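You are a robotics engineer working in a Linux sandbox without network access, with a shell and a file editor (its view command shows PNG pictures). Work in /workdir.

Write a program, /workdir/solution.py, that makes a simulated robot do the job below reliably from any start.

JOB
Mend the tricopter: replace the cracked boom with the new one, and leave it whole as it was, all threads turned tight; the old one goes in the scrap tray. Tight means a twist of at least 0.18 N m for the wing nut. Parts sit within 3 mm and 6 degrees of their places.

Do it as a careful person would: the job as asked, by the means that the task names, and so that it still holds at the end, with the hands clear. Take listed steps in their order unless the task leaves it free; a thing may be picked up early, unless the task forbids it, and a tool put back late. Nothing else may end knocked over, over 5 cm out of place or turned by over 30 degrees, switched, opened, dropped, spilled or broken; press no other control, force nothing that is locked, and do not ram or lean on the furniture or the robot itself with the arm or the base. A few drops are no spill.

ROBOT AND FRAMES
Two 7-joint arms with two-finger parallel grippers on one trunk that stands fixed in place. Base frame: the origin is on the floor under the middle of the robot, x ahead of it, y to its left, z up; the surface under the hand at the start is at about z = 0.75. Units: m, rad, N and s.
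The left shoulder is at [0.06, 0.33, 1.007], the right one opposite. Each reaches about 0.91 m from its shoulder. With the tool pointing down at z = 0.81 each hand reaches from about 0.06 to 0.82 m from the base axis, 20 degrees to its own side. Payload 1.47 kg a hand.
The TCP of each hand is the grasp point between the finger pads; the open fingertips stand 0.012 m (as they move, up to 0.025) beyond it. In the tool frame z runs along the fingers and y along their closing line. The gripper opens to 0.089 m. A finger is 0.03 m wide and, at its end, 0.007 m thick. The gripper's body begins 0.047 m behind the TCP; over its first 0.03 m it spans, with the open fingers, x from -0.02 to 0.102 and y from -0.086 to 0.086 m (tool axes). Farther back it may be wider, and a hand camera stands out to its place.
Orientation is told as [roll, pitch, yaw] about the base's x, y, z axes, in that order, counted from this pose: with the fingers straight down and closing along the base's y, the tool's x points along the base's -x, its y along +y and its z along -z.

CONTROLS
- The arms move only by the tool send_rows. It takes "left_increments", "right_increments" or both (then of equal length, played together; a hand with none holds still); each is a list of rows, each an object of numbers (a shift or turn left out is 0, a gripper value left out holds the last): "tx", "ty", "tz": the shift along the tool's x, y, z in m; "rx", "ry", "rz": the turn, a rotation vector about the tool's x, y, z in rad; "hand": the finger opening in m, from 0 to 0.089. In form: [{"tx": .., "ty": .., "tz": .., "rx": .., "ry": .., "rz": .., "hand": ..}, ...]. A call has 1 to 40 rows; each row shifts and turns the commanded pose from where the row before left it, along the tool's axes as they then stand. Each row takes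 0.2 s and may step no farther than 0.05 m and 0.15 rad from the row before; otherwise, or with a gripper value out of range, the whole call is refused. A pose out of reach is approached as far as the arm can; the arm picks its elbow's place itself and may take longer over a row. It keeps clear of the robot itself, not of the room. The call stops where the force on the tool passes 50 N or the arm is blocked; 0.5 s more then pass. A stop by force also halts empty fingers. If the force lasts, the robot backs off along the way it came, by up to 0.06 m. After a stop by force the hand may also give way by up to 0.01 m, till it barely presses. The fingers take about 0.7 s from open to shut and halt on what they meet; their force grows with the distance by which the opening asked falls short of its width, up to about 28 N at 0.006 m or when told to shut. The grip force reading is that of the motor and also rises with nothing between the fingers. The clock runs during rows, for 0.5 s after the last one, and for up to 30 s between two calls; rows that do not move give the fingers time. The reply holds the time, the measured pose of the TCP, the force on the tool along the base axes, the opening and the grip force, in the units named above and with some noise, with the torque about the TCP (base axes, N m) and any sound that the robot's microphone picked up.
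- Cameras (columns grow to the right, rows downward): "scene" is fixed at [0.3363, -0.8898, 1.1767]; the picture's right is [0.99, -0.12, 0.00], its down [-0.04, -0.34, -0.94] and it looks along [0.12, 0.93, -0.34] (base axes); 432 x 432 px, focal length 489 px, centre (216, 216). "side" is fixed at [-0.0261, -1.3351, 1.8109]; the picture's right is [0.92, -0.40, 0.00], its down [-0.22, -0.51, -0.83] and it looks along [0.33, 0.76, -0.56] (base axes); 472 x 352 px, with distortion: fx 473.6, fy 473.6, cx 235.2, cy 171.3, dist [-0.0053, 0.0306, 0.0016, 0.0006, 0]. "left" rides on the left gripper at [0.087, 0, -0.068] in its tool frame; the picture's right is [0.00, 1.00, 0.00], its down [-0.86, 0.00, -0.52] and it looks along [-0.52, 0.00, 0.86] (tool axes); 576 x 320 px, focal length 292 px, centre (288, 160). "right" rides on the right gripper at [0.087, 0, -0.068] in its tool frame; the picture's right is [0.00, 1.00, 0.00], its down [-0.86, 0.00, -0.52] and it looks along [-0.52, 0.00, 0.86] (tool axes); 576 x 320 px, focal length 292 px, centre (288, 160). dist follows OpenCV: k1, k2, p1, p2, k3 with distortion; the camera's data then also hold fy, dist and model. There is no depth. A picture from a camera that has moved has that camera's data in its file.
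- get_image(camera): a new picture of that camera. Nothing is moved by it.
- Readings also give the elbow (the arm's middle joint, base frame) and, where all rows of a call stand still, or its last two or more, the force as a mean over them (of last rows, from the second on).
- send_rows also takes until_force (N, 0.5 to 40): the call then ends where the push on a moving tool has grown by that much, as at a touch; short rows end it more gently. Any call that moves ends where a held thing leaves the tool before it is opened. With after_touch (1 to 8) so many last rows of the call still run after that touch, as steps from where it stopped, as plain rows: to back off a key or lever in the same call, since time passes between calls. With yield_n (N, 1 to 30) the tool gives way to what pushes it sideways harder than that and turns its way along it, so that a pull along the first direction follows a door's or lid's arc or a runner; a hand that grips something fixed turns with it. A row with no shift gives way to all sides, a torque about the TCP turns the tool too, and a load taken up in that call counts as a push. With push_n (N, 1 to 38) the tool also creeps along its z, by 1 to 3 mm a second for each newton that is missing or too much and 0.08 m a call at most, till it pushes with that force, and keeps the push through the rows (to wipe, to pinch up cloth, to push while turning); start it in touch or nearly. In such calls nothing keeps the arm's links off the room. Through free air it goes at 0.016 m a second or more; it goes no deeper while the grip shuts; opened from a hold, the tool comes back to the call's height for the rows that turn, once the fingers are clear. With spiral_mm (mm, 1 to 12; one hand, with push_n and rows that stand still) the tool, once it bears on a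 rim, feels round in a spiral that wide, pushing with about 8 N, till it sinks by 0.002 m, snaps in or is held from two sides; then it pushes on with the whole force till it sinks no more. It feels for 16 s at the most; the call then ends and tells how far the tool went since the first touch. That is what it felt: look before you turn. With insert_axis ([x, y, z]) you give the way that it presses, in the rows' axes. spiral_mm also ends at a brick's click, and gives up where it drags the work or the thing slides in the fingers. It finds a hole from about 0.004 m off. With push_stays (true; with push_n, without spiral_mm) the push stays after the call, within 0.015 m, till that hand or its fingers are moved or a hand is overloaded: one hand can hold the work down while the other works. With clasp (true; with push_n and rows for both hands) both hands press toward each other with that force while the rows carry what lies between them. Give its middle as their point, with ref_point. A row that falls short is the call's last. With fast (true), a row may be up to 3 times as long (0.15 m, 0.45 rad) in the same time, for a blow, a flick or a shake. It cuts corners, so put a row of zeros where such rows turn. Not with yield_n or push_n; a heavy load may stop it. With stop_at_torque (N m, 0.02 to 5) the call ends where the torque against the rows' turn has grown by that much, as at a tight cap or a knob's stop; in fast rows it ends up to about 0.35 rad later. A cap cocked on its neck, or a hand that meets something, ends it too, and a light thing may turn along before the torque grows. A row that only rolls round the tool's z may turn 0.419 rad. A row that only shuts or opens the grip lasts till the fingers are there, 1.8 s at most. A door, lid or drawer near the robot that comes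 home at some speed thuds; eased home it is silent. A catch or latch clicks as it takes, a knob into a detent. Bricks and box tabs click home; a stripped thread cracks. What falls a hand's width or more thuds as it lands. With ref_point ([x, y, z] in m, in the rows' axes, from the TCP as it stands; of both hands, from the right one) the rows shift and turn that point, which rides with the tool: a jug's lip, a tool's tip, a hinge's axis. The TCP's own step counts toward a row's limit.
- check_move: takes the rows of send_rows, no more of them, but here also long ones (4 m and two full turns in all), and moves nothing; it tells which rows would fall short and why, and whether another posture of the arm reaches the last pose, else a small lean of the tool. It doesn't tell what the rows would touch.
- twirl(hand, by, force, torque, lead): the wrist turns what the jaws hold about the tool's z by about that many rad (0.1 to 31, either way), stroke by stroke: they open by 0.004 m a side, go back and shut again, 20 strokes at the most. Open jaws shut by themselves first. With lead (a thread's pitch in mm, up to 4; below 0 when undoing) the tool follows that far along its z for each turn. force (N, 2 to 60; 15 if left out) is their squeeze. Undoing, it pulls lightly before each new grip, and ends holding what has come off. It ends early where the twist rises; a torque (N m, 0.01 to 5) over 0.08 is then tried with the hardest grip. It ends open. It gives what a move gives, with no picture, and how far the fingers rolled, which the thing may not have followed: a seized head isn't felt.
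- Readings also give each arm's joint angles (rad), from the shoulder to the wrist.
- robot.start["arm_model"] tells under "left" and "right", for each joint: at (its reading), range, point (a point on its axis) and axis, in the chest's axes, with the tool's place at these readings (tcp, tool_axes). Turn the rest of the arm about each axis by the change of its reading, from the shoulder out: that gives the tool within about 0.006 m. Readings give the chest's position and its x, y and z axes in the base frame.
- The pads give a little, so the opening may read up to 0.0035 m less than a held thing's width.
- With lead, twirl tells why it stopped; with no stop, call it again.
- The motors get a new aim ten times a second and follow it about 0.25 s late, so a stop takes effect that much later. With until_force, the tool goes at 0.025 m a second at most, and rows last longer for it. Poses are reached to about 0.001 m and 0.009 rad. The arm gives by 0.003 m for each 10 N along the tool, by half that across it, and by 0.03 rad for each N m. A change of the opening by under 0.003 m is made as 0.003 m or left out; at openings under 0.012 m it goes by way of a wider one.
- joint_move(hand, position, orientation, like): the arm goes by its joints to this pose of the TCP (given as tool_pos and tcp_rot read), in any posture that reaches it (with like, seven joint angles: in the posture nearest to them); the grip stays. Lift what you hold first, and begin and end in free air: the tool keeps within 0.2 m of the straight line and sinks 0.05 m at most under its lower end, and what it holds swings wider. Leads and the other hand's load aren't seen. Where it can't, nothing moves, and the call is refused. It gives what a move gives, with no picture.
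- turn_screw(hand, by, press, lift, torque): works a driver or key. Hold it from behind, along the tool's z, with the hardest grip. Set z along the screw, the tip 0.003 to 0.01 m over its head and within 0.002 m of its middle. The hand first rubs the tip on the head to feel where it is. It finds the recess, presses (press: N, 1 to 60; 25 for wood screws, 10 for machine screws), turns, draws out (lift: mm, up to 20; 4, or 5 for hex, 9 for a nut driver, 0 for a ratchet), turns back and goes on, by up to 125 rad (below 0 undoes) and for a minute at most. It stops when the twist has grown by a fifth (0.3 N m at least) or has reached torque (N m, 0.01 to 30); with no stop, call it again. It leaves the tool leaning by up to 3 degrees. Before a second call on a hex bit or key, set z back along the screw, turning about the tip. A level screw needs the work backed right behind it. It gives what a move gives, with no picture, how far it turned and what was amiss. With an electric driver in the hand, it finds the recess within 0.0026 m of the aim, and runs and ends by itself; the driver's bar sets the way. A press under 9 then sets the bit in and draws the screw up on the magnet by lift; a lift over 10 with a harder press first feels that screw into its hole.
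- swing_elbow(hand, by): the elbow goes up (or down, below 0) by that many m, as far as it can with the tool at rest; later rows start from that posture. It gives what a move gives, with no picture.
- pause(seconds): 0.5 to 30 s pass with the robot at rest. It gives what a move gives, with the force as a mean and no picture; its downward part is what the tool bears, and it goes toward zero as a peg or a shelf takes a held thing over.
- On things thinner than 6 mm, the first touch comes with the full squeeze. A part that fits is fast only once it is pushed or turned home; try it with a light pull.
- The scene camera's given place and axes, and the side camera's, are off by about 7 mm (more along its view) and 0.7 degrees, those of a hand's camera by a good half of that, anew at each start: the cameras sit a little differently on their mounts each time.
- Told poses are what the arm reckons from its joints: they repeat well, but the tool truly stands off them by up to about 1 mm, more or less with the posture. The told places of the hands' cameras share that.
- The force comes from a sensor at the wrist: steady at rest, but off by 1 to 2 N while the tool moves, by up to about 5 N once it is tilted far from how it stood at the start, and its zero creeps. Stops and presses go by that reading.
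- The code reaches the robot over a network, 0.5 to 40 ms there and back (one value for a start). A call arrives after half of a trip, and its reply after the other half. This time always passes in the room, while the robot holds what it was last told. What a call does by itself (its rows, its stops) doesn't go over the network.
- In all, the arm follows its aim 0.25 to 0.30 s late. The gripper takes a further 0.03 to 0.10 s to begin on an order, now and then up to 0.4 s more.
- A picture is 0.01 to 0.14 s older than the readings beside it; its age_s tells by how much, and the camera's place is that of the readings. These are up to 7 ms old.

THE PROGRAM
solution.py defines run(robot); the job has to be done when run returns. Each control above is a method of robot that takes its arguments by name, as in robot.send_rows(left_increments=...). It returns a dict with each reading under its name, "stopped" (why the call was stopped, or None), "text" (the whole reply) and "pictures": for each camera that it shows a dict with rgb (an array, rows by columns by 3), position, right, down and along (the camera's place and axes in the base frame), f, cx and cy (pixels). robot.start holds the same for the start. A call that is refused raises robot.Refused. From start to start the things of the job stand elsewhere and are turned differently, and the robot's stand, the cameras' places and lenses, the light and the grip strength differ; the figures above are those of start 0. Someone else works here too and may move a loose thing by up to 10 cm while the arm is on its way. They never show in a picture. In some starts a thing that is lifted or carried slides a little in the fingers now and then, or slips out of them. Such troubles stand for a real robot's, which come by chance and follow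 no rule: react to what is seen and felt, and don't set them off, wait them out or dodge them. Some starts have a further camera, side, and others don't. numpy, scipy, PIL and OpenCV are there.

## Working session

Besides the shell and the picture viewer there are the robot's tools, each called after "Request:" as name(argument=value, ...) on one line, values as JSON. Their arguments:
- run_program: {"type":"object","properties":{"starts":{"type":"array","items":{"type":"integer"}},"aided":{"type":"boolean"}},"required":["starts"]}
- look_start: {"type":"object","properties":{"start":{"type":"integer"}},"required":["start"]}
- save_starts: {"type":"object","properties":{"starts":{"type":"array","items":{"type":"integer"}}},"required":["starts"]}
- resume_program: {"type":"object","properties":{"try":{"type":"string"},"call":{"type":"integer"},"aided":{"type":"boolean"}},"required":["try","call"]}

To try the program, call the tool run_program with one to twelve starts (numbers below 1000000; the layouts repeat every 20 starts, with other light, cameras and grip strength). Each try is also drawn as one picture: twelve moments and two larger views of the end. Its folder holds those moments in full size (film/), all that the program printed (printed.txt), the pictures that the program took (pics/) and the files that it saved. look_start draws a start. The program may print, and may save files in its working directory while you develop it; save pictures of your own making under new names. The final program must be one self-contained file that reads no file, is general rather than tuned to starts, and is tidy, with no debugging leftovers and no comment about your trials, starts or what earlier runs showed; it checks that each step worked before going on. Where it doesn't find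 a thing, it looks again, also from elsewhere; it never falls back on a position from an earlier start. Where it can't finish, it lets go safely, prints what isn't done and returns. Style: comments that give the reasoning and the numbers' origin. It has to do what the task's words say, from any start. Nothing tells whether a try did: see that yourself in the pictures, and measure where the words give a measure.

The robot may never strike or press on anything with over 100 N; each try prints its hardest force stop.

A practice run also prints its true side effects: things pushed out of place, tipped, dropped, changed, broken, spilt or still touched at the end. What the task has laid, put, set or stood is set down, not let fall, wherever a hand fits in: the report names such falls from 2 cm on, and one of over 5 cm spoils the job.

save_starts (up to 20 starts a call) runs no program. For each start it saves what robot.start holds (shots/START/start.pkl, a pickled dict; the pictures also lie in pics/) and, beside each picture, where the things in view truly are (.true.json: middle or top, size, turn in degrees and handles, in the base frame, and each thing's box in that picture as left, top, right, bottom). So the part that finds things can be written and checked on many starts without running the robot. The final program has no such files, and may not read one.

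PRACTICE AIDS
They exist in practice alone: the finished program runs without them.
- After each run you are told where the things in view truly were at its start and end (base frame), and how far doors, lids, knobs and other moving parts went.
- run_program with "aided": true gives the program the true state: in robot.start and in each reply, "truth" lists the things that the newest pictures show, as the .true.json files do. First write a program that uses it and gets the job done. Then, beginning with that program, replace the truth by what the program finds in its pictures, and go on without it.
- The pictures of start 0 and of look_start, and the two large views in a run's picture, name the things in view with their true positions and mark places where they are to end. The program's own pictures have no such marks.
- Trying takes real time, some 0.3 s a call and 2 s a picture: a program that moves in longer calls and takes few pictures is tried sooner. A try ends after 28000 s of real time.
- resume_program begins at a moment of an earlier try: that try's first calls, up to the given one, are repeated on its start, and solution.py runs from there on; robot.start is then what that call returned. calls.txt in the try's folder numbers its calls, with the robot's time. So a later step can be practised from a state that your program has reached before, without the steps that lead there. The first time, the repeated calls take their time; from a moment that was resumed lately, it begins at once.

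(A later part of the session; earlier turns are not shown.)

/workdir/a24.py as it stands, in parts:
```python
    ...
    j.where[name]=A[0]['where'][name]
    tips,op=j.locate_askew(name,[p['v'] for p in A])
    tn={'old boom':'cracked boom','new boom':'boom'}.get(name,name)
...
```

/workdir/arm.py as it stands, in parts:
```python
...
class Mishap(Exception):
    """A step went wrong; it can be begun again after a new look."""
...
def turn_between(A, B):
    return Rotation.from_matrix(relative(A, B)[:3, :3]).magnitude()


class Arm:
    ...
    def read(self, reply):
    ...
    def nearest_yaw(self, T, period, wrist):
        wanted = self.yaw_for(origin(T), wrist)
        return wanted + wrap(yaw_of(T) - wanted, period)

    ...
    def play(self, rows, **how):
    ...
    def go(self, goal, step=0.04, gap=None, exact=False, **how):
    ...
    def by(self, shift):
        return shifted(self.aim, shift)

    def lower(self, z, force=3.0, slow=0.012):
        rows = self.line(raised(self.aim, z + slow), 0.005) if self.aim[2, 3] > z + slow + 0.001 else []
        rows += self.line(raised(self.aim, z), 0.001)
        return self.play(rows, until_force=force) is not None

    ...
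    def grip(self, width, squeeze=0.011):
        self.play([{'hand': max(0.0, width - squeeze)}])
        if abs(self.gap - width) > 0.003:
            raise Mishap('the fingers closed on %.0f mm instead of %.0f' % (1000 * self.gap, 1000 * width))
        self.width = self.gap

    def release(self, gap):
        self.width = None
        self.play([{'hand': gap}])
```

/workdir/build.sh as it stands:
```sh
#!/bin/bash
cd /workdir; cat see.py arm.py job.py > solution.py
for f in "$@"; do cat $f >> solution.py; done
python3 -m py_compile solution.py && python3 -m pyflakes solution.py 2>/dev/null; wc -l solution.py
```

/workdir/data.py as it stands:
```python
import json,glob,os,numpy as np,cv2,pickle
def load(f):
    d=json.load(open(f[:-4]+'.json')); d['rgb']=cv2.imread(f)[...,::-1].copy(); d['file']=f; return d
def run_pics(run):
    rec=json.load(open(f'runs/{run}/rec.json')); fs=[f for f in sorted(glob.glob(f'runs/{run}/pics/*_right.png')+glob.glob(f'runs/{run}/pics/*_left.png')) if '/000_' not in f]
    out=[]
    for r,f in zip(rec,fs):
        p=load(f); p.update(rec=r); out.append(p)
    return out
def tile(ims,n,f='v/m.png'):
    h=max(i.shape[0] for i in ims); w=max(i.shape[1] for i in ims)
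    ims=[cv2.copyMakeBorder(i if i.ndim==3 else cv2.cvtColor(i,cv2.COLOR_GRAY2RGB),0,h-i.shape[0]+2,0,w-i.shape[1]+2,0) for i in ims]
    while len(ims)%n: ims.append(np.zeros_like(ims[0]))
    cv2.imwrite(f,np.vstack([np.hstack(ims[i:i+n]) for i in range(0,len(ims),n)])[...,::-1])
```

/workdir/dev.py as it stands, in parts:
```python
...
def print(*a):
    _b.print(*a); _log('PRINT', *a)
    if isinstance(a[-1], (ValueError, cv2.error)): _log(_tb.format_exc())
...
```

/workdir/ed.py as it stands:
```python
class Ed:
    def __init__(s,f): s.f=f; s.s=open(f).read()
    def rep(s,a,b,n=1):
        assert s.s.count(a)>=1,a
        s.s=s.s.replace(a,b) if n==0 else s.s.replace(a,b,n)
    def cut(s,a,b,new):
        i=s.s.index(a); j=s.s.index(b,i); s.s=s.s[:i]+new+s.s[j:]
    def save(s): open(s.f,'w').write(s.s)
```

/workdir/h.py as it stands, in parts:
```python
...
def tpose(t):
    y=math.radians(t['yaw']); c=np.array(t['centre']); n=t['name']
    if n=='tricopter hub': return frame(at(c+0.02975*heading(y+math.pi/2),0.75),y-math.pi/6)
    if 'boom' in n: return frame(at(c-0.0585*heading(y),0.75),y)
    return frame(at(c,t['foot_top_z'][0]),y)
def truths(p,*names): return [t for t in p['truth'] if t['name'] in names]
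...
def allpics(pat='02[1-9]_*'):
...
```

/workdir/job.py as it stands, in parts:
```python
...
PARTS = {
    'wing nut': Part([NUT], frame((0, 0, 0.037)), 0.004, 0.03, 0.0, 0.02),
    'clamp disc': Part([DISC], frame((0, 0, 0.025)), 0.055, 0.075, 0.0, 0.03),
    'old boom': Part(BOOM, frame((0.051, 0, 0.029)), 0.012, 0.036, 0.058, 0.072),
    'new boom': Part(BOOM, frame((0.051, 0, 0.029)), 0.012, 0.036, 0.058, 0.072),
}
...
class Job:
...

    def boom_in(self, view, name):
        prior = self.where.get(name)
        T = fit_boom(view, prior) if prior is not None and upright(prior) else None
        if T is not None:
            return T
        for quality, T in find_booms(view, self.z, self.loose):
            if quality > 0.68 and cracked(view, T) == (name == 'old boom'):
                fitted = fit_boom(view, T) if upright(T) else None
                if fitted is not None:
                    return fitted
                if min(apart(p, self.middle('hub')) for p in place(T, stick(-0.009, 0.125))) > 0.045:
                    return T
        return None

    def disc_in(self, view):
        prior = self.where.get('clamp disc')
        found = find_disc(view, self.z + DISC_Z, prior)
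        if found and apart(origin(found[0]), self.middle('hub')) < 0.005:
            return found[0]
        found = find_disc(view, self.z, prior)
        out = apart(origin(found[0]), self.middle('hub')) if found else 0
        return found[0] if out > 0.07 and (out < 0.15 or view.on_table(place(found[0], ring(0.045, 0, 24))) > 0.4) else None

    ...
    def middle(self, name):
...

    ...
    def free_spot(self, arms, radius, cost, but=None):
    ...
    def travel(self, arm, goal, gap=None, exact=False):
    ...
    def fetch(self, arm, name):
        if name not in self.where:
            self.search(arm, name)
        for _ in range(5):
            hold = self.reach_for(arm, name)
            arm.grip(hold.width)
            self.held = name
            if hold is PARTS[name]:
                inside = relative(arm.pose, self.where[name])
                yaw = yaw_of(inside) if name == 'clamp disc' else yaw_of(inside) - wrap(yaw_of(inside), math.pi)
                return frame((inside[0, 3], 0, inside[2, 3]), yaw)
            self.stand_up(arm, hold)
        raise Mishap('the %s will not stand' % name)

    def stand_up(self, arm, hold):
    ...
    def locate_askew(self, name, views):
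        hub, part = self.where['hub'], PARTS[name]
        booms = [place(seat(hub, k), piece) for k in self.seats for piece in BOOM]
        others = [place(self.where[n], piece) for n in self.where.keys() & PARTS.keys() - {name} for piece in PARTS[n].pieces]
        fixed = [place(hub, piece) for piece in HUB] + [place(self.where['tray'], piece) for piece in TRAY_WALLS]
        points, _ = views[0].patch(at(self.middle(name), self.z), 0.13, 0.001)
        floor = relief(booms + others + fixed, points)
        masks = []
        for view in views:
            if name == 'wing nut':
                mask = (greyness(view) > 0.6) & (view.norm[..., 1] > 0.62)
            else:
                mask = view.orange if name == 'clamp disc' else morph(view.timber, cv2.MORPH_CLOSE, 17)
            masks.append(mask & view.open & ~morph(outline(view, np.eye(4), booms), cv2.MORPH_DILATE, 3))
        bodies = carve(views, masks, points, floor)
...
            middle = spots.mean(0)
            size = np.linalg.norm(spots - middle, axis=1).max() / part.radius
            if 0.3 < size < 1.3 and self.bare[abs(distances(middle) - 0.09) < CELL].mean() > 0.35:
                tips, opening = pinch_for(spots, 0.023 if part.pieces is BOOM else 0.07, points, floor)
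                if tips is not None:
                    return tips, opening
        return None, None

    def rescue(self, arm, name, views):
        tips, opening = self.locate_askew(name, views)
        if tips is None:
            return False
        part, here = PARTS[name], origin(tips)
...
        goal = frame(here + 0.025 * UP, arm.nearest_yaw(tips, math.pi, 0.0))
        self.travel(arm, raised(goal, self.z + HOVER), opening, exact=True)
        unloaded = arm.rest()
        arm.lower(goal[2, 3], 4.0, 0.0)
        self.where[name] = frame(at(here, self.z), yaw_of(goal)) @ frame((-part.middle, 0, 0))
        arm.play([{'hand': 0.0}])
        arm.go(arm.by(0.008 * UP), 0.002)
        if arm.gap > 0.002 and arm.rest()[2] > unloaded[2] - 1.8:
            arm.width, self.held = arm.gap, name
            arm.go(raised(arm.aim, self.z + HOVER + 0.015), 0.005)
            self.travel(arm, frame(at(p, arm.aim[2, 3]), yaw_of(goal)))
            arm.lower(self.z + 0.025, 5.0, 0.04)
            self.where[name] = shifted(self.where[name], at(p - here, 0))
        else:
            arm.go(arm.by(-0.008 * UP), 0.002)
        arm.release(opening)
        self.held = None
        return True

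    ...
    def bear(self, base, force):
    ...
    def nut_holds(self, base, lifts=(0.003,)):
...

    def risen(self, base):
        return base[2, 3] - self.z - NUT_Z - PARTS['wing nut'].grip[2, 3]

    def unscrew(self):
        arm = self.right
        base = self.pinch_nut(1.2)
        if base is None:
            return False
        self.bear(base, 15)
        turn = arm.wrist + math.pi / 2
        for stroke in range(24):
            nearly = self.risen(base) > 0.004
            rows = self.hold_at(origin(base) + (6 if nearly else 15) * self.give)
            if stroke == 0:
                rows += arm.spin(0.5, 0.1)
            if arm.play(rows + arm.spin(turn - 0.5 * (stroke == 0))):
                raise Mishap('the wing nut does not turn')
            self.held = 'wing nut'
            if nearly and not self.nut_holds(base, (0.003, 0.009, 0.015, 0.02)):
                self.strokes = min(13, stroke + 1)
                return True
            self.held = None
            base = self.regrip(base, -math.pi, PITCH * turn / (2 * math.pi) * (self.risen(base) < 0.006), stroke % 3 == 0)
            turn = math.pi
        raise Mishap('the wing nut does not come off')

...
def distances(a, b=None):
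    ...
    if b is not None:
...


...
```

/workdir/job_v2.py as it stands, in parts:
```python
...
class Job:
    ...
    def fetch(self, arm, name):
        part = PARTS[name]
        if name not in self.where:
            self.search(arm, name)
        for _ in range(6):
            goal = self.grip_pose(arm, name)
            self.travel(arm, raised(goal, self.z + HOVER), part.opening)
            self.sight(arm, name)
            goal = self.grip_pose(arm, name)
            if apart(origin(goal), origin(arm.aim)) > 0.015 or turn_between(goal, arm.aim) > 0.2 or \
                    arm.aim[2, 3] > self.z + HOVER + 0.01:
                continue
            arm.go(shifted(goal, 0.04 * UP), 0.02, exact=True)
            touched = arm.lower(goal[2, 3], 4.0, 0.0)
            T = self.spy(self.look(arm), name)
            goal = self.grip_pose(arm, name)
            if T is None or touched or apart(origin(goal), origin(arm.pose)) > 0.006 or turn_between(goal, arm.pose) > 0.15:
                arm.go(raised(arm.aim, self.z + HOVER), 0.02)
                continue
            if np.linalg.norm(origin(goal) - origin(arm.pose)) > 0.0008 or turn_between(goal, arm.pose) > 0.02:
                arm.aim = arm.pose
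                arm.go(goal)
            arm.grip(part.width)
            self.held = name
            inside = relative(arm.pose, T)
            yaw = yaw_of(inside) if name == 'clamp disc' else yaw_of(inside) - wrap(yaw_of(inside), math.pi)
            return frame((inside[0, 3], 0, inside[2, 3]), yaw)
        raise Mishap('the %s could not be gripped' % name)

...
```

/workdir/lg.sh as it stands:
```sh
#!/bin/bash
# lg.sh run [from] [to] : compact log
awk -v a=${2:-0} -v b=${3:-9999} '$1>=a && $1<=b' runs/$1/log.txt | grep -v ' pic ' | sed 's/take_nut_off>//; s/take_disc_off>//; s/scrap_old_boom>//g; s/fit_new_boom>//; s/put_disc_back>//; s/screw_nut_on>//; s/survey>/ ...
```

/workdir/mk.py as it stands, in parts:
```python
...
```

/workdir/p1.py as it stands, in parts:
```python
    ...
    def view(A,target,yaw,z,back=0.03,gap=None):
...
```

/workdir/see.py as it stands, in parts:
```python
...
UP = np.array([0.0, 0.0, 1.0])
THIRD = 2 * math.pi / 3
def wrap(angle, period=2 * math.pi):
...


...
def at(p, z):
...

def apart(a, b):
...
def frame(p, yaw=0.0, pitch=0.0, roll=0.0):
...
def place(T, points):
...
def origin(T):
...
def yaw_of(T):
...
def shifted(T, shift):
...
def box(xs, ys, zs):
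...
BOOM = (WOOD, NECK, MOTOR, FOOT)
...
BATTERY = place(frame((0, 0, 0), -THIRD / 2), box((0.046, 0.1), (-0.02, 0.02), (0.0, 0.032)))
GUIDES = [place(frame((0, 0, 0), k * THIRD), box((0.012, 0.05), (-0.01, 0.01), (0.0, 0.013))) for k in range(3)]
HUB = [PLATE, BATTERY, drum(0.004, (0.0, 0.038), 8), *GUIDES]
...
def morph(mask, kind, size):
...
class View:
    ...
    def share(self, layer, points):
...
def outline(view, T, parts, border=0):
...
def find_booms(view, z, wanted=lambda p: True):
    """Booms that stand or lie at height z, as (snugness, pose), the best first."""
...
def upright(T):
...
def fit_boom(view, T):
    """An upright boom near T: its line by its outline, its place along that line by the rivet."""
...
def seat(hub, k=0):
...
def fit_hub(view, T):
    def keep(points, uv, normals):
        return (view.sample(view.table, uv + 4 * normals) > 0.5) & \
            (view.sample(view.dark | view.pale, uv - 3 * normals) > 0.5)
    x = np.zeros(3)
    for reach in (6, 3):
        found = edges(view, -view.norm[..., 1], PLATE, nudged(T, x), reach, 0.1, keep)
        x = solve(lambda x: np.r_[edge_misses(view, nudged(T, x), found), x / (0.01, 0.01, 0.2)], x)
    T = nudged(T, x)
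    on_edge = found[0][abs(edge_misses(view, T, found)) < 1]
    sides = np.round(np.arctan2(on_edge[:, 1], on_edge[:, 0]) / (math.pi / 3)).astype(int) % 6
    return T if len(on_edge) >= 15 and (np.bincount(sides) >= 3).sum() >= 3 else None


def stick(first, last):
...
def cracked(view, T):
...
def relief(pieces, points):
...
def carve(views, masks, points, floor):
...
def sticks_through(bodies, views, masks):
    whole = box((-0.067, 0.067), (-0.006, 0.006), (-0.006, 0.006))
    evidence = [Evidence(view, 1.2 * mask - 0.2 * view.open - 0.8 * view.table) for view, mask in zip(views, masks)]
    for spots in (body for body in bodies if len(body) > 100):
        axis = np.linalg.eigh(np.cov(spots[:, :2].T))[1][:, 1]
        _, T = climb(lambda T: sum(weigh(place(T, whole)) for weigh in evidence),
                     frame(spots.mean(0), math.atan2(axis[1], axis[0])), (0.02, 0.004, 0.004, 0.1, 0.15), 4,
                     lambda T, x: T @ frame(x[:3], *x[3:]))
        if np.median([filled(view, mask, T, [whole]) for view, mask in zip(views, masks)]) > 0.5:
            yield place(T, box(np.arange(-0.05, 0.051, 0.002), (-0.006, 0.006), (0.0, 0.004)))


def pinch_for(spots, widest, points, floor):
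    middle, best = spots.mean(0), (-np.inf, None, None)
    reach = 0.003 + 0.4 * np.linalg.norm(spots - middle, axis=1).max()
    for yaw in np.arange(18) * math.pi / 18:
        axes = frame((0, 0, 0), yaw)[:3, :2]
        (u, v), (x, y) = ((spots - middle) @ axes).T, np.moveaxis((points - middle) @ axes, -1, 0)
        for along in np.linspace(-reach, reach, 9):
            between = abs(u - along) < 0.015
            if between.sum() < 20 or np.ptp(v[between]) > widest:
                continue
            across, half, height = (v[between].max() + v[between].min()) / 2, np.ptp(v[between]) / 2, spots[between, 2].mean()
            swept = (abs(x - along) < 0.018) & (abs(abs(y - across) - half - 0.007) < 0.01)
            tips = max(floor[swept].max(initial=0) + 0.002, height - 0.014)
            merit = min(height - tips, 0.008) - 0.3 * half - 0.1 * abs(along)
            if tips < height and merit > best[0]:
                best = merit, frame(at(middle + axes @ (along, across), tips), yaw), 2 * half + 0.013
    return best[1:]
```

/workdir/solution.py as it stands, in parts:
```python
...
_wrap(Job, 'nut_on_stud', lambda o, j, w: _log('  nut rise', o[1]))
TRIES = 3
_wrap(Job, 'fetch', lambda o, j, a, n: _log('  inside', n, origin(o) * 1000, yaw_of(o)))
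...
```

View /workdir/v/m.png

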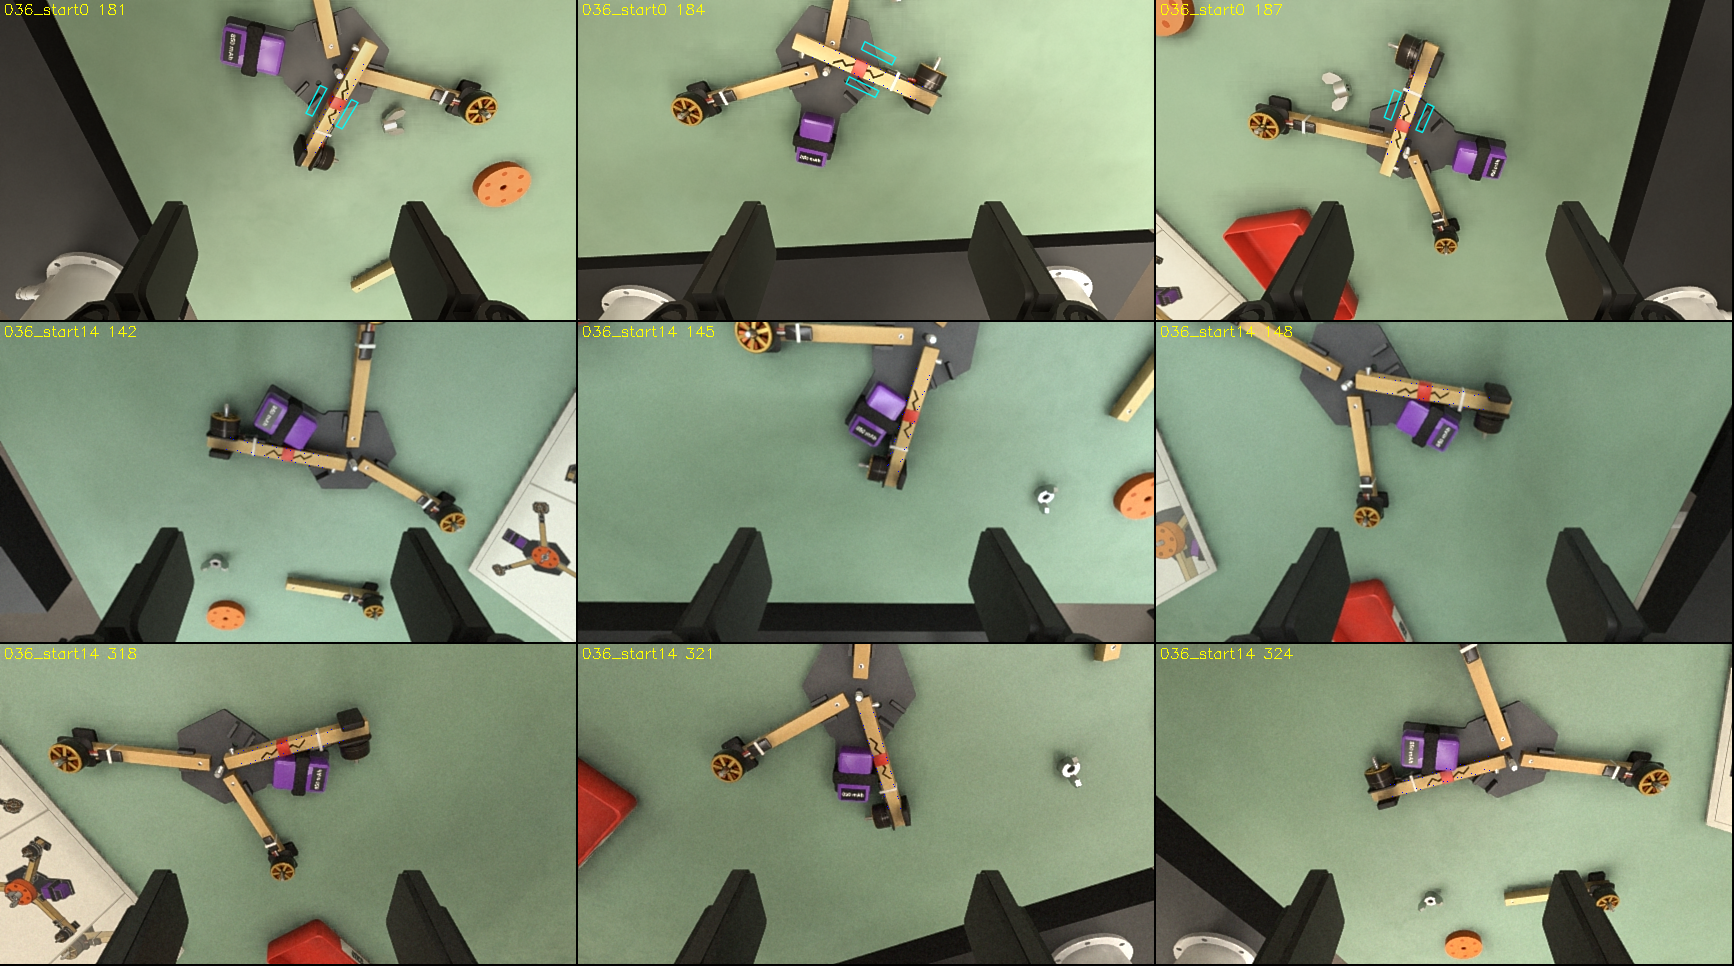

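```bash
cd /workdir && cat > x3.py <<'EOF'
from ed import Ed
e=Ed('see.py')
e.rep("reach = 0.003 + 0.4 * np.linalg.norm(spots - middle, axis=1).max()","reach = max(0.008, np.linalg.norm(spots - middle, axis=1).max() - 0.014)")
e.rep("np.linspace(-reach, reach, 9)","np.linspace(-reach, reach, 13)")
e.rep("np.arange(-0.05, 0.051, 0.002)","np.arange(-0.066, 0.067, 0.002)")
e.rep("""    return T if len(on_edge) >= 15 and (np.bincount(sides) >= 3).sum() >= 3 else None
""","""    if len(on_edge) < 15 or (np.bincount(sides) >= 3).sum() < 3:
        return None
    sixths = [T @ frame((0, 0, 0), k * math.pi / 3) for k in range(6)]
    purple = [view.share(view.purple, place(S, BATTERY_TOP)) for S in sixths]
    return sixths[np.argmax(purple)] if max(purple) > purple[0] + 0.15 else T
""")
e.rep("GUIDES = ","BATTERY_TOP = place(frame((0, 0, 0), -THIRD / 2), box(np.arange(0.05, 0.1, 0.004), (-0.01, 0, 0.01), (0.028,)))\nGUIDES = ")
e.save()
e=Ed('job.py')
e.cut("    def boom_in(","    def disc_in(","""    def clear_of_hub(self, boom):
        return min(apart(p, self.middle('hub')) for p in place(boom, stick(-0.009, 0.125))) > 0.045

    def standing_boom(self, view, near):
        T = fit_boom(view, near) if near is not None and upright(near) else None
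        if T is None or self.clear_of_hub(T):
            return T
        home = seat(self.where['hub'])
        return T if apart(origin(T), origin(home)) < 0.012 and turn_between(T, home) < 0.3 else None

    def boom_in(self, view, name):
        T = self.standing_boom(view, self.where.get(name))
        if T is not None:
            return T
        for quality, rough in find_booms(view, self.z, self.loose):
            if quality > 0.68 and cracked(view, rough) == (name == 'old boom'):
                T = self.standing_boom(view, rough)
                if T is not None or self.clear_of_hub(rough):
                    return rough if T is None else T
        return None

""")
e.rep("""        bodies = carve(views, masks, points, floor)
        for spots in sticks_through(bodies, views, masks) if part.pieces is BOOM else bodies:
""","""        bodies, widest = carve(views, masks, points, floor), 0.07
        if part.pieces is BOOM:
            bodies, widest = list(sticks_through(bodies, views, masks)), 0.023
            black = [morph(view.dark & ~outline(view, np.eye(4), booms + fixed), cv2.MORPH_OPEN, 5) for view in views]
            floor = np.maximum(floor, relief(carve(views, black, points, floor), points))
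        for spots in bodies:
""")
e.rep("pinch_for(spots, 0.023 if part.pieces is BOOM else 0.07, points, floor)","pinch_for(spots, widest, points, floor)")
e.rep("""                    return tips, opening
        return None, None
""","""                    return at(middle, self.z), tips, opening
        return None, None, None
""")
e.rep("tips, opening = self.locate_askew(name, views)","middle, tips, opening = self.locate_askew(name, views)")
e.rep("""        part, here = PARTS[name], origin(tips)
        p = self.free_spot([arm], part.radius + 0.03, distances(here), name)
        goal = frame(here + 0.025 * UP, arm.nearest_yaw(tips, math.pi, 0.0))
""","""        part = PARTS[name]
        carry = self.free_spot([arm], part.radius + 0.03, distances(middle), name) - middle
        goal = frame(origin(tips) + 0.025 * UP, arm.nearest_yaw(tips, math.pi, 0.0))
""")
e.rep("frame(at(here, self.z), yaw_of(goal)) @ frame((-part.middle","frame(middle, yaw_of(goal)) @ frame((-part.middle")
e.rep("""            self.travel(arm, frame(at(p, arm.aim[2, 3]), yaw_of(goal)))
            arm.lower(self.z + 0.025, 5.0, 0.04)
            self.where[name] = shifted(self.where[name], at(p - here, 0))
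""","""            self.travel(arm, arm.by(carry))
            arm.lower(self.z + 0.025, 5.0, 0.04)
            self.where[name] = shifted(self.where[name], carry)
""")
e.rep("""        self.bear(base, 15)
        turn = arm.wrist + math.pi / 2
        for stroke in range(24):
            nearly = self.risen(base) > 0.004
""","""        if self.risen(base) < 0.004:
            self.bear(base, 15)
        elif self.nut_comes_off(base):
            return True
        turn = arm.wrist + math.pi / 2
        for stroke in range(24):
            nearly = self.risen(base) > 0.004
""")
e.rep("""            self.held = 'wing nut'
            if nearly and not self.nut_holds(base, (0.003, 0.009, 0.015, 0.02)):
                self.strokes = min(13, stroke + 1)
                return True
            self.held = None
""","""            self.strokes = min(13, self.strokes + 1)
            if nearly and self.nut_comes_off(base):
                return True
""")
e.rep("""    def risen(self, base):""","""    def nut_comes_off(self, base):
        self.held = 'wing nut'
        if self.nut_holds(base, (0.003, 0.009, 0.015, 0.02)):
            self.held = None
        return self.held is not None

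    def risen(self, base):""")
e.save()
s=open('a24.py').read().replace("tips,op=j","_,tips,op=j"); open('a24.py','w').write(s)
EOF
python3 x3.py; python3 a24.py "[('036_start0',190,'old boom',{1,2}),('036_start14',151,'old boom',{1,2}),('036_start14',327,'old boom',{1,2}),('034_start5',161,'old boom',{1,2}),('034_start10',147,'old boom',{1,2}),('034_start0',161,'old boom',{1,2}),('034_start4',264,'new boom',{1,2}),('034_start8',139,'clamp disc',{0,1,2}),('034_start11',116,'wing nut',{0,1,2})]"
cat > a26.py <<'EOF'
exec(open('h.py').read())
# does the battery test ever turn a right hub, and does it set a wrong one right?
n=wrong=fixed=tot=0
for p in allpics('03[26]_start[12]*'):
    if not p['tag'].endswith(('over_hub','regrip')): continue
    t=truths(p,'tricopter hub')
    if not t: continue
    G=tpose(t[0]); T=fit_hub(p['v'],G)
    if T is None: continue
    n+=1; wrong+=abs(wrap(yaw_of(T)-yaw_of(G)))>0.3
    T=fit_hub(p['v'],G@frame((0,0,0),math.pi))
    if T is not None: tot+=1; fixed+=abs(wrap(yaw_of(T)-yaw_of(G)))<0.3
print(n,wrong,tot,fixed)
EOF
python3 a26.py
```

```text
036_start0 [181, 184, 187, 190] old boom (array([ 0.4318, -0.0755,  0.7649]), 60, np.float64(0.026), array([ 0.4318, -0.0755,  0.7735])) [([0.443, -0.082, 0.77], -119.0)] 0.6
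036_start14 [142, 145, 148, 151] old boom None [([0.532, -0.167, 0.767], 169.0)] 0.9
036_start14 [318, 321, 324, 327] old boom None [([0.535, -0.166, 0.763], 170.0)] 0.6
034_start5 [152, 155, 158, 161] old boom (array([ 0.515 , -0.0362,  0.7703]), 90, np.float64(0.026), array([ 0.515 , -0.0362,  0.7814])) [([0.527, -0.034, 0.775], -92.0)] 0.7
034_start10 [138, 141, 144, 147] old boom (array([0.5983, 0.0233, 0.7816]), 30, np.float64(0.027), array([0.5983, 0.0233, 0.7906])) [([0.595, 0.034, 0.785], -153.0)] 0.9
034_start0 [155, 158, 161] old boom (array([ 0.4487, -0.0114,  0.7699]), 90, np.float64(0.032), array([ 0.3976, -0.0463,  0.7744])) [([0.39, -0.037, 0.77], -159.0)] 0.8
034_start4 [255, 258, 261, 264] new boom (array([ 0.6546, -0.3417,  0.7529]), 130, np.float64(0.026), array([ 0.6546, -0.3417,  0.7669])) [([0.659, -0.328, 0.765], 128.0)] 1.1
034_start8 [130, 133, 136, 139] clamp disc (array([ 0.6299, -0.112 ,  0.752 ]), 150, np.float64(0.07), array([ 0.6251, -0.1093,  0.7632])) [([0.623, -0.11, 0.76], -120.0)] 0.4
034_start11 [107, 110, 113, 116] wing nut (array([ 0.6137, -0.166 ,  0.7527]), 40, np.float64(0.025), array([ 0.6205, -0.1616,  0.7665])) [([0.618, -0.162, 0.767], 76.0)] 0.3
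299 0 299 282
```

```bash
cd /workdir && for d in runs/0[1-3]*; do [ -f $d/log.txt ] && grep -B1 "PRINT Trying again: it slipped out of the fingers$" $d/log.txt | grep -v PRINT | grep -v "^--" | awk -v d=${d#runs/} '{print d, $1, $3, $4, "rows", $5, $7,$8,$9, $(NF-6), $(NF-5),$(NF-4)}' | cut -c1-150; done; ls runs | grep -c start
```

```text
017_start0 139 r scrap_old_boom>lift rows 8 [0.3853, -0.0881, 0.8161] in row 6
022_start29 126 r take_disc_off>park>set_down rows 24 [0.3567, -0.1793, 0.7855] in row 15
027_start24 97 r take_nut_off>park rows 14 [0.4617, -0.3505, 0.8438] [-0.1, -0.1, 0.0]
027_start32 87 r take_nut_off>park rows 14 [0.6303, -0.2801, 0.8436] in row 14
027_start35 110 r take_nut_off>park rows 14 [0.4394, -0.241, 0.8435] in row 10
027_start36 106 r take_nut_off>park rows 14 [0.581, -0.1202, 0.8428] in row 7
032_start23 226 r screw_nut_on>start_nut>lift rows 8 [0.5809, -0.3745, 0.8421] in row 8
032_start24 99 r take_nut_off>park>set_down rows 24 [0.4603, -0.3498, 0.8108] in row 8
032_start37 205 r put_disc_back>over_hub rows 10 [0.5095, -0.082, 0.83] in row 10
034_start11 218 r fit_new_boom>lift rows 8 [0.5136, -0.4531, 0.8192] in row 6
034_start11 235 r fit_new_boom>lift rows 8 [0.51, -0.4542, 0.8223] in row 7
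034_start11 483 r screw_nut_on>start_nut>fetch>stand_up rows 9 [0.5547, -0.2593, 0.8302] in row 8
036_start0 111 r take_nut_off>park rows 14 [0.4898, -0.0778, 0.8418] in row 5
036_start0 152 l scrap_old_boom>lift rows 8 [0.3833, -0.0884, 0.8352] row 8 (left
036_start10 233 r screw_nut_on>start_nut>over_hub rows 9 [0.5715, -0.1355, 0.8433] in row 5
036_start11 91 r take_nut_off>unscrew>nut_holds rows 7 [0.7063, -0.0872, 0.843] in row 6
036_start13 168 l scrap_old_boom>lift rows 8 [0.3712, -0.1359, 0.8079] row 5 (left
036_start13 180 l scrap_old_boom>lift rows 8 [0.3691, -0.1361, 0.8187] row 6 (left
96
```

```bash
cd /workdir && W=180 ./lg.sh 036_start10 230 320 | grep -E "spy|rescue|STOP|PRINT|fetch 1|stand_up>lift" | sed 's/start_nut>//; s/fetch>reach_for>//'; for r in 4 12 13 16 17 18; do echo "== $r"; W=150 ./lg.sh 036_start$r | awk '/INJECTED/{f=1} f' | grep -E "INJ|spy|rescue [a-z]+ [a-z]+ [TF]|stand_up>lift" | head -9; done
```

```text
231 360 r fetch 1 p [0.491,-0.0541,0.7873] y -2.565 q7 0.03 F [0.01,0.32,0.11] T 0.03 g 0.004 
233 364 r over_hub 9 p [0.5715,-0.1355,0.8433] y -1.927 q7 -0.81 F [-0.1,0.5,0.0] T 0.02 g 0.0 STOP stopped in row 5 (right hand): the held 
233 364 PRINT Trying again: it slipped out of the fingers
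239 369 spy wing nut (([ 0.5125,-0.0906, 0.7576]),46.3,(0.0)) err [ 8.5 -7.6] 3.3 tilt 90 z [0.745,0.771]
242 373 spy wing nut (([ 0.5115,-0.0901, 0.7576]),44.6,(0.0)) err [ 7.5 -7.1] 1.6 tilt 90 z [0.745,0.771]
245 378 r fetch 1 p [0.5002,-0.0789,0.7747] y -0.789 q7 -1.684 F [0.06,0.28,0.48] T 0.02 g 0.0241 STOP stopped in row 1 (right hand): the held 
245 378 PRINT Trying again: the fingers closed on 24 mm instead of 35
251 384 spy wing nut (([ 0.5328,-0.0894, 0.7576]),-121.1,(0.0)) err [-11.2 5.6] 3.9 tilt 90 z [0.745,0.771]
254 390 spy wing nut (([ 0.5344,-0.0886, 0.7576]),-125.7,(0.0)) err [-9.6 6.4] -0.7 tilt 90 z [0.745,0.771]
259 397 r fetch 1 p [0.5474,-0.0983,0.7747] y 2.519 q7 1.035 F [-0.43,-0.16,1.54] T 0.03 g 0.0241 
259 397 PRINT Trying again: the fingers closed on 24 mm instead of 35
265 403 spy wing nut (([ 0.5281,-0.0793, 0.7496]),119.4,(1.0)) err [ 0.1 -0.3] 0.4 tilt 0 z [0.75,0.771]
267 405 spy wing nut (([ 0.528 ,-0.0792, 0.7496]),118.9,(1.0)) err [-0. -0.2] -0.1 tilt 0 z [0.75,0.771]
270 409 spy wing nut (([ 0.5282,-0.0796, 0.7496]),119.4,(1.0)) err [ 0.2 -0.6] 0.4 tilt 0 z [0.75,0.771]
271 411 r fetch 1 p [0.5283,-0.0791,0.7867] y 2.074 q7 1.513 F [-0.28,0.18,0.29] T 0.02 g 0.004 
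279 424 r start_nut 14 p [0.6428,-0.2071,0.8233] y -1.366 q7 -1.449 F [0.0,0.5,0.4] T 0.03 g 0.004 STOP stopped in row 9 (right hand): the force
317 499 spy clamp disc None truth [ 0.644 -0.208 0.774] tilt 0 z [0.768,0.78]
320 501 spy clamp disc (([ 0.6435,-0.2074, 0.7676]),-117.5,(1.0)) err [-0.5 0.6] 0.5 tilt 0 z [0.768,0.78]
== 4
148 237 INJECTED new boom
154 243 spy new boom None truth [ 0.72 -0.3886 0.761 ] tilt 96 z [0.736,0.786]
158 248 spy new boom (([ 0.6974,-0.3957, 0.7571]),110.0,(-0.09)) err [-22.6 -7.1] -1.0 tilt 96 z [0.736,0.786]
161 254 spy new boom (([ 0.6953,-0.3978, 0.7571]),110.3,(-0.09)) err [-24.7 -9.2] -0.7 tilt 96 z [0.736,0.786]
189 306 rescue new boom True
192 310 spy new boom (([ 0.6444,-0.4761, 0.7571]),110.8,(-0.09)) err [-22.5 -8.5] -0.2 tilt 96 z [0.736,0.786]
195 314 spy new boom (([ 0.6416,-0.4774, 0.7571]),109.7,(-0.09)) err [-25.3 -9.8] -1.3 tilt 96 z [0.736,0.786]
200 322 r fetch>stand_up>lift 8 p [0.643,-0.3588,0.836] y -2.786 q7 -0.387 F [0.0,-0.3,-0.9] T -0.01 g 0.0275 Q [-0.1 0.5 0. 1.7 -0. 0.9] 
210 338 spy new boom (([ 0.7198,-0.4892, 0.75 ]),140.3,(1.0)) err [ 0.4 -0.4] -0.7 tilt 0 z [0.749,0.798]
== 12
228 350 INJECTED clamp disc
234 356 spy clamp disc (([ 0.5415,-0.314 , 0.7501]),-149.7,(1.0)) err [-0.5 -0. ] 0.3 tilt 0 z [0.75,0.762]
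236 357 spy clamp disc (([ 0.5416,-0.3137, 0.7501]),30.3,(1.0)) err [-0.4 0.3] 0.3 tilt 0 z [0.75,0.762]
240 362 spy clamp disc (([ 0.5426,-0.3144, 0.7501]),-89.6,(1.0)) err [ 0.6 -0.4] 0.4 tilt 0 z [0.75,0.762]
253 382 spy clamp disc (([ 0.5952,-0.0648, 0.7681]),34.9,(1.0)) err [ 0.2 -1.8] 0.9 tilt 0 z [0.768,0.78]
256 385 spy wing nut (([ 0.6219,-0.285 , 0.7501]),-174.4,(1.0)) err [-0.1 0. ] 0.6 tilt 0 z [0.75,0.771]
260 389 spy wing nut (([ 0.6226,-0.2855, 0.7501]),-174.4,(1.0)) err [ 0.6 -0.5] 0.6 tilt 0 z [0.75,0.771]
311 482 spy clamp disc None truth [ 0.593 -0.064 0.774] tilt 0 z [0.768,0.78]
314 485 spy clamp disc (([ 0.5932,-0.0645, 0.7681]),-90.2,(1.0)) err [ 0.2 -0.5] 0.8 tilt 0 z [0.768,0.78]
== 13
216 330 INJECTED new boom
222 335 spy new boom (([ 0.6246,-0.0706, 0.7504]),178.0,(1.0)) err [0.1 0.4] 0.0 tilt 0 z [0.749,0.798]
226 340 spy new boom (([ 0.625 ,-0.0706, 0.7504]),178.2,(1.0)) err [0.5 0.5] 0.2 tilt 0 z [0.749,0.798]
246 369 spy clamp disc (([ 0.4515,-0.3298, 0.7504]),-90.3,(1.0)) err [0.5 0.2] -0.3 tilt 0 z [0.75,0.762]
250 374 spy clamp disc (([ 0.4512,-0.3296, 0.7504]),-150.4,(1.0)) err [0.2 0.4] -0.4 tilt 0 z [0.75,0.762]
261 392 spy clamp disc (([ 0.4256,-0.0893, 0.7684]),69.2,(1.0)) err [-0.4 -0.3] 0.2 tilt 0 z [0.768,0.78]
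264 395 spy wing nut (([0.3102,0.0951,0.7504]),-120.3,(1.0)) err [0.2 0.1] -0.3 tilt 0 z [0.75,0.771]
267 399 spy wing nut (([0.3101,0.095 ,0.7504]),-120.3,(1.0)) err [0.1 0. ] -0.3 tilt 0 z [0.75,0.771]
313 483 spy clamp disc (([ 0.4237,-0.0882, 0.7684]),-50.8,(1.0)) err [-0.3 -0.2] 0.2 tilt 0 z [0.768,0.78]
== 16
176 269 INJECTED new boom
184 274 spy new boom None truth [ 0.327 -0.337 0.761] tilt 96 z [0.736,0.786]
188 277 spy new boom (([ 0.3355,-0.3145, 0.7572]),-20.9,(-0.09)) err [ 8.5 22.5] -0.9 tilt 96 z [0.736,0.786]
191 285 spy new boom (([ 0.3358,-0.3138, 0.7572]),-19.8,(-0.09)) err [ 8.7 23.2] 0.2 tilt 96 z [0.736,0.786]
195 292 r fetch>stand_up>lift 8 p [0.4269,-0.3895,0.836] y 1.234 q7 1.672 F [0.3,0.0,-0.5] T 0.0 g 0.0276 Q [-0.7 -0.1 0.6 2.6 0.1 0.7] 
207 310 spy new boom (([ 0.4649,-0.4651, 0.7501]),36.1,(1.0)) err [0.6 0.1] -0.9 tilt 0 z [0.749,0.798]
210 314 spy new boom (([ 0.464 ,-0.465 , 0.7501]),36.6,(1.0)) err [-0.2 0.3] -0.4 tilt 0 z [0.749,0.798]
214 319 spy new boom (([ 0.4642,-0.4642, 0.7501]),36.6,(1.0)) err [-0. 1.] -0.4 tilt 0 z [0.749,0.798]
235 350 spy clamp disc (([0.3907,0.1152,0.7501]),-97.2,(1.0)) err [0.7 0.2] -0.2 tilt 0 z [0.75,0.762]
== 17
124 201 INJECTED old boom
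130 206 spy old boom None truth [ 0.5279 -0.0489 0.773 ] tilt 97 z [0.744,0.802]
134 211 spy old boom None truth [ 0.5279 -0.0489 0.773 ] tilt 97 z [0.744,0.802]
137 215 spy old boom None truth [ 0.5279 -0.0489 0.773 ] tilt 97 z [0.744,0.802]
140 220 spy old boom (([ 0.5389,-0.0561, 0.75 ]),-127.7,(1.0)) err [11.1 -7.2] -4.7 tilt 97 z [0.744,0.802]
143 223 spy old boom (([ 0.5419,-0.0653, 0.75 ]),-136.3,(1.0)) err [ 14.1 -16.4] -13.3 tilt 97 z [0.744,0.802]
148 229 spy old boom None truth [ 0.5279 -0.0479 0.773 ] tilt 97 z [0.744,0.802]
152 235 spy old boom None truth [ 0.5279 -0.0479 0.773 ] tilt 97 z [0.744,0.802]
155 239 spy old boom None truth [ 0.5279 -0.0479 0.773 ] tilt 97 z [0.744,0.802]
== 18
149 229 INJECTED old boom
155 235 spy old boom (([0.593 ,0.0718,0.7496]),160.5,(1.0)) err [-0.3 -0.2] -0.5 tilt 3 z [0.75,0.804]
157 236 spy old boom (([0.6083,0.0622,0.7496]),158.0,(1.0)) err [15. -9.7] -3.0 tilt 3 z [0.75,0.804]
159 237 spy old boom (([0.6085,0.062 ,0.7496]),158.1,(1.0)) err [15.2 -9.9] -2.9 tilt 3 z [0.75,0.804]
165 242 spy old boom (([0.609 ,0.0619,0.7496]),158.0,(1.0)) err [ 15.7 -10. ] -3.0 tilt 3 z [0.75,0.804]
193 299 rescue old boom True
196 301 spy old boom (([0.5101,0.4623,0.7496]),159.4,(1.0)) err [ 1.2 -0.7] -0.6 tilt 0 z [0.749,0.798]
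200 306 spy old boom (([0.51 ,0.4626,0.7496]),159.8,(1.0)) err [ 1. -0.4] -0.2 tilt 0 z [0.749,0.798]
205 312 spy tray (([0.6128,0.3179,0.7496]),107.8,(1.0)) err [ 0.8 -0.1] -0.2 tilt 0 z [0.75,0.78]
```

```bash
cd /workdir && cat > x3.py <<'EOF'
from ed import Ed
e=Ed('arm.py')
e.rep("""    def release(self""","""    def close_in(self):
        self.play([{'hand': float(gap)} for gap in np.arange(self.gap - 0.0035, 0.013, -0.0035)] + [{'hand': 0.0}])
        return self.gap > 0.002

    def release(self""")
e.save()
e=Ed('job.py')
e.rep("""            arm.grip(hold.width)
            self.held = name
            if hold is PARTS[name]:
                inside""","""            if hold is PARTS[name]:
                arm.grip(hold.width)
                self.held = name
                inside""")
e.rep("""            self.stand_up(arm, hold)
""","""            if not arm.close_in():
                raise Mishap('the fallen %s was missed' % name)
            arm.width, self.held = arm.gap, name
            self.stand_up(arm, hold)
""")
e.rep("""        arm.play([{'hand': 0.0}])
        arm.go(arm.by(0.008 * UP), 0.002)
""","""        arm.close_in()
        arm.go(arm.by(0.008 * UP), 0.002)
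""")
e.save()
EOF
python3 x3.py; cat p0.py; python3 mk.py 036_start10 244 "job.where['wing nut']=np.array($(python3 -c "
import json;r=[p for p in json.load(open('runs/036_start10/rec.json')) if p['n']<=252][-1];print(r['where']['wing nut'])"))
arm.go(raised(arm.aim, job.z+HOVER))
job.fetch(arm,'wing nut')
print('held', arm.gap)"; sed -n 244,246p runs/036_start10/calls.txt
```

```text
def _job(robot):
    job=Job.__new__(Job); job.where={}; job.z=0.75; _S['job']=job; job.robot=robot; job.held=None; job.seats={0,1,2}
    job.bare=np.zeros(GRID.shape[:2],bool); job.disc_wrist=0.0; job.zero=job.slack=None; job.give=np.array([-0.0002,0,-0.00055])
    st=robot.start
    if 'arm_model' not in st: st['arm_model']={s:{'point':[np.array([0.06,y,0])]} for s,y in (('left',0.33),('right',-0.33))}
    job.right=Arm(robot,'right'); job.left=Arm(robot,'left'); job.left.resting=True
    return job
1856 solution.py
244 377.2 s send_rows
245 378.2 s send_rows
246 379.3 s pause
```

Request:
resume_program(try="036_start10", call=244, aided=true)

```text
start 10: the program crashed; ended at 390 s after 8 calls; force stops 0; side effects: none; picture: runs/037_start10/film.png
truly, at the start (base frame, m): tricopter hub middle [0.617, -0.194, 0.769], turned -119.0 degrees; boom middle [0.597, -0.444, 0.774], turned 134.0 degrees; boom middle [0.713, -0.246, 0.774], turned -29.0 degrees; boom middle [0.641, -0.129, 0.774], turned 91.0 degrees; clamp disc middle [0.643, -0.208, 0.774], turned -119.0 degrees; wing nut middle [0.643, -0.208, 0.791], turned -119.0 degrees; cracked boom middle [0.575, -0.249, 0.774], turned -149.0 degrees; tri scrap top [0.632, 0.067, 0.754], turned -54.0 degrees; scrap tray middle [0.632, 0.067, 0.765], turned -54.0 degrees
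truly, at the end (base frame, m): tricopter hub middle [0.617, -0.194, 0.769], turned -117.0 degrees; boom middle [0.577, -0.251, 0.774], turned -146.0 degrees; boom middle [0.713, -0.245, 0.774], turned -29.0 degrees; boom middle [0.64, -0.128, 0.774], turned 91.0 degrees; clamp disc middle [0.643, -0.207, 0.774], turned -118.0 degrees; wing nut middle [0.478, -0.096, 0.757], turned 15.0 degrees; cracked boom middle [0.634, 0.072, 0.778], turned 126.0 degrees; tri scrap top [0.634, 0.068, 0.754], turned -54.0 degrees; scrap tray middle [0.634, 0.068, 0.765], turned -54.0 degrees
Traceback (most recent call last):
  File "solution.py", line 1853, in run
    job.fetch(arm,'wing nut')
    ~~~~~~~~~^^^^^^^^^^^^^^^^
  File "solution.py", line 1819, in _w
    o = g(*a, **kw); f(o, *a); return o
  File "solution.py", line 1177, in fetch
    self.stand_up(arm, hold)
    ~~~~~~~~~~~~~^^^^^^^^^^^
  File "solution.py", line 1192, in stand_up
    self.travel(arm, frame(at(p, arm.aim[2, 3]), yaw))
    ~~~~~~~~~~~^^^^^^^^^^^^^^^^^^^^^^^^^^^^^^^^^^^^^^^
  File "solution.py", line 1101, in travel
    arm.go(goal, step, gap, exact)
    ~~~~~~^^^^^^^^^^^^^^^^^^^^^^^^
  File "solution.py", line 848, in go
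    stop = self.play(rows, **how)
  File "solution.py", line 804, in play
    raise Slip('it slipped out of the fingers')
<run_path>.Slip: it slipped out of the fingers
```

```bash
cd /workdir; W=200 ./lg.sh 037_start10; cat runs/037_start10/calls.txt | tail -10; ls runs/037_start10/pics | tail -4
```

```text
 1 378 r 3 p [0.4997,-0.0791,0.8543] y -0.789 q7 -1.742 F [-0.2,0.3,-0.6] T 0.02 g 0.0479 
 2 379 r fetch>reach_for 1 p [0.4999,-0.0788,0.8552] y -0.798 q7 -1.733 F [-0.2,0.3,0.2] T 0.02 g 0.0479 
 3 379 spy wing nut (([ 0.5113,-0.0904, 0.7576]),44.0,(0.0)) err [ 7.3 -7.4] 1.0 tilt 90 z [0.745,0.771]
 4 380 r fetch>reach_for 2 p [0.4998,-0.0788,0.828] y -0.806 q7 -1.705 F [-0.1,0.2,0.2] T 0.02 g 0.0479 
 5 383 r fetch>reach_for 12 p [0.4997,-0.0786,0.7746] y -0.806 q7 -1.66 F [-0.1,0.2,0.1] T 0.02 g 0.0479 
 6 386 r fetch 10 p [0.4996,-0.0787,0.7749] y -0.806 q7 -1.66 F [-0.11,0.28,0.27] T 0.02 g 0.0338 
 7 388 r fetch>stand_up>lift 9 p [0.4994,-0.0787,0.8435] y -0.806 q7 -1.712 F [-0.1,0.4,-0.1] T 0.02 g 0.0338 Q [ 0.2 0.3 0.4 2.1 -0.1 0.8] 
 8 390 r fetch>stand_up 7 p [0.4765,-0.0459,0.8433] y -1.74 q7 -0.73 F [0.1,0.2,0.0] T 0.01 g 0.0 Q [ 0.3 0.3 0.3 2.1 -0.1 0.8] STOP stopped in row 7 (right hand): the held 
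 8 390 Traceback (most recent call last):
243 374.3 s send_rows
244 377.2 s send_rows
245 378.4 s send_rows
246 379.1 s send_rows
247 379.1 s get_image
248 380.2 s send_rows
249 383.1 s send_rows
250 385.7 s send_rows
251 388.1 s send_rows
252 390.0 s send_rows
285_right.json
285_right.png
```

```bash
cd /workdir && python3 mk.py 036_start10 244 "arm.go(raised(arm.aim, job.z+HOVER))
for i in range(3):
    print(job.persist(lambda: job.fetch(arm,'wing nut')), arm.gap)
    job.lift(arm); arm.go(frame(at((0.48,-0.06),job.z+0.1),0.3+i,1.2),0.02); arm.release(0.04); job.held=None; arm.go(frame(at((0.48,-0.06),job.z+0.13),0.3+i),0.02); job.where['wing nut']=frame((0.48,-0.06,job.z))"; sed -i 's/^TRIES = 3/TRIES = 5/' solution.py
```

```text
1856 solution.py
```

Request:
resume_program(try="036_start10", call=244, aided=true)

```text
start 10: the program crashed; ended at 463 s after 61 calls; force stops 0; side effects: tri nut is still touched; picture: runs/038_start10/film.png
truly, at the start (base frame, m): tricopter hub middle [0.617, -0.194, 0.769], turned -119.0 degrees; boom middle [0.597, -0.444, 0.774], turned 134.0 degrees; boom middle [0.713, -0.246, 0.774], turned -29.0 degrees; boom middle [0.641, -0.129, 0.774], turned 91.0 degrees; clamp disc middle [0.643, -0.208, 0.774], turned -119.0 degrees; wing nut middle [0.643, -0.208, 0.791], turned -119.0 degrees; cracked boom middle [0.575, -0.249, 0.774], turned -149.0 degrees; tri scrap top [0.632, 0.067, 0.754], turned -54.0 degrees; scrap tray middle [0.632, 0.067, 0.765], turned -54.0 degrees
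truly, at the end (base frame, m): tricopter hub middle [0.617, -0.194, 0.769], turned -117.0 degrees; boom middle [0.577, -0.251, 0.774], turned -146.0 degrees; boom middle [0.713, -0.245, 0.774], turned -29.0 degrees; boom middle [0.64, -0.128, 0.774], turned 91.0 degrees; clamp disc middle [0.643, -0.207, 0.774], turned -118.0 degrees; wing nut middle [0.452, -0.063, 0.836], turned -180.0 degrees; cracked boom middle [0.634, 0.072, 0.778], turned 126.0 degrees; tri scrap top [0.634, 0.068, 0.754], turned -54.0 degrees; scrap tray middle [0.634, 0.068, 0.765], turned -54.0 degrees
Trying again: it slipped out of the fingers
Trying again: it slipped out of the fingers
True 0.004
Traceback (most recent call last):
  File "solution.py", line 1854, in run
    job.lift(arm); arm.go(frame(at((0.48,-0.06),job.z+0.1),0.3+i,1.2),0.02); arm.release(0.04); job.held=None; arm.go(frame(at((0.48,-0.06),job.z+0.13),0.3+i),0.02); job.where['wing nut']=frame((0.48,-0.06,job.z))
                   ~~~~~~^^^^^^^^^^^^^^^^^^^^^^^^^^^^^^^^^^^^^^^^^^^^^^^^^^
  File "solution.py", line 863, in go
    raise Mishap('the %s hand cannot reach there' % self.side)
<run_path>.Mishap: the right hand cannot reach there
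```

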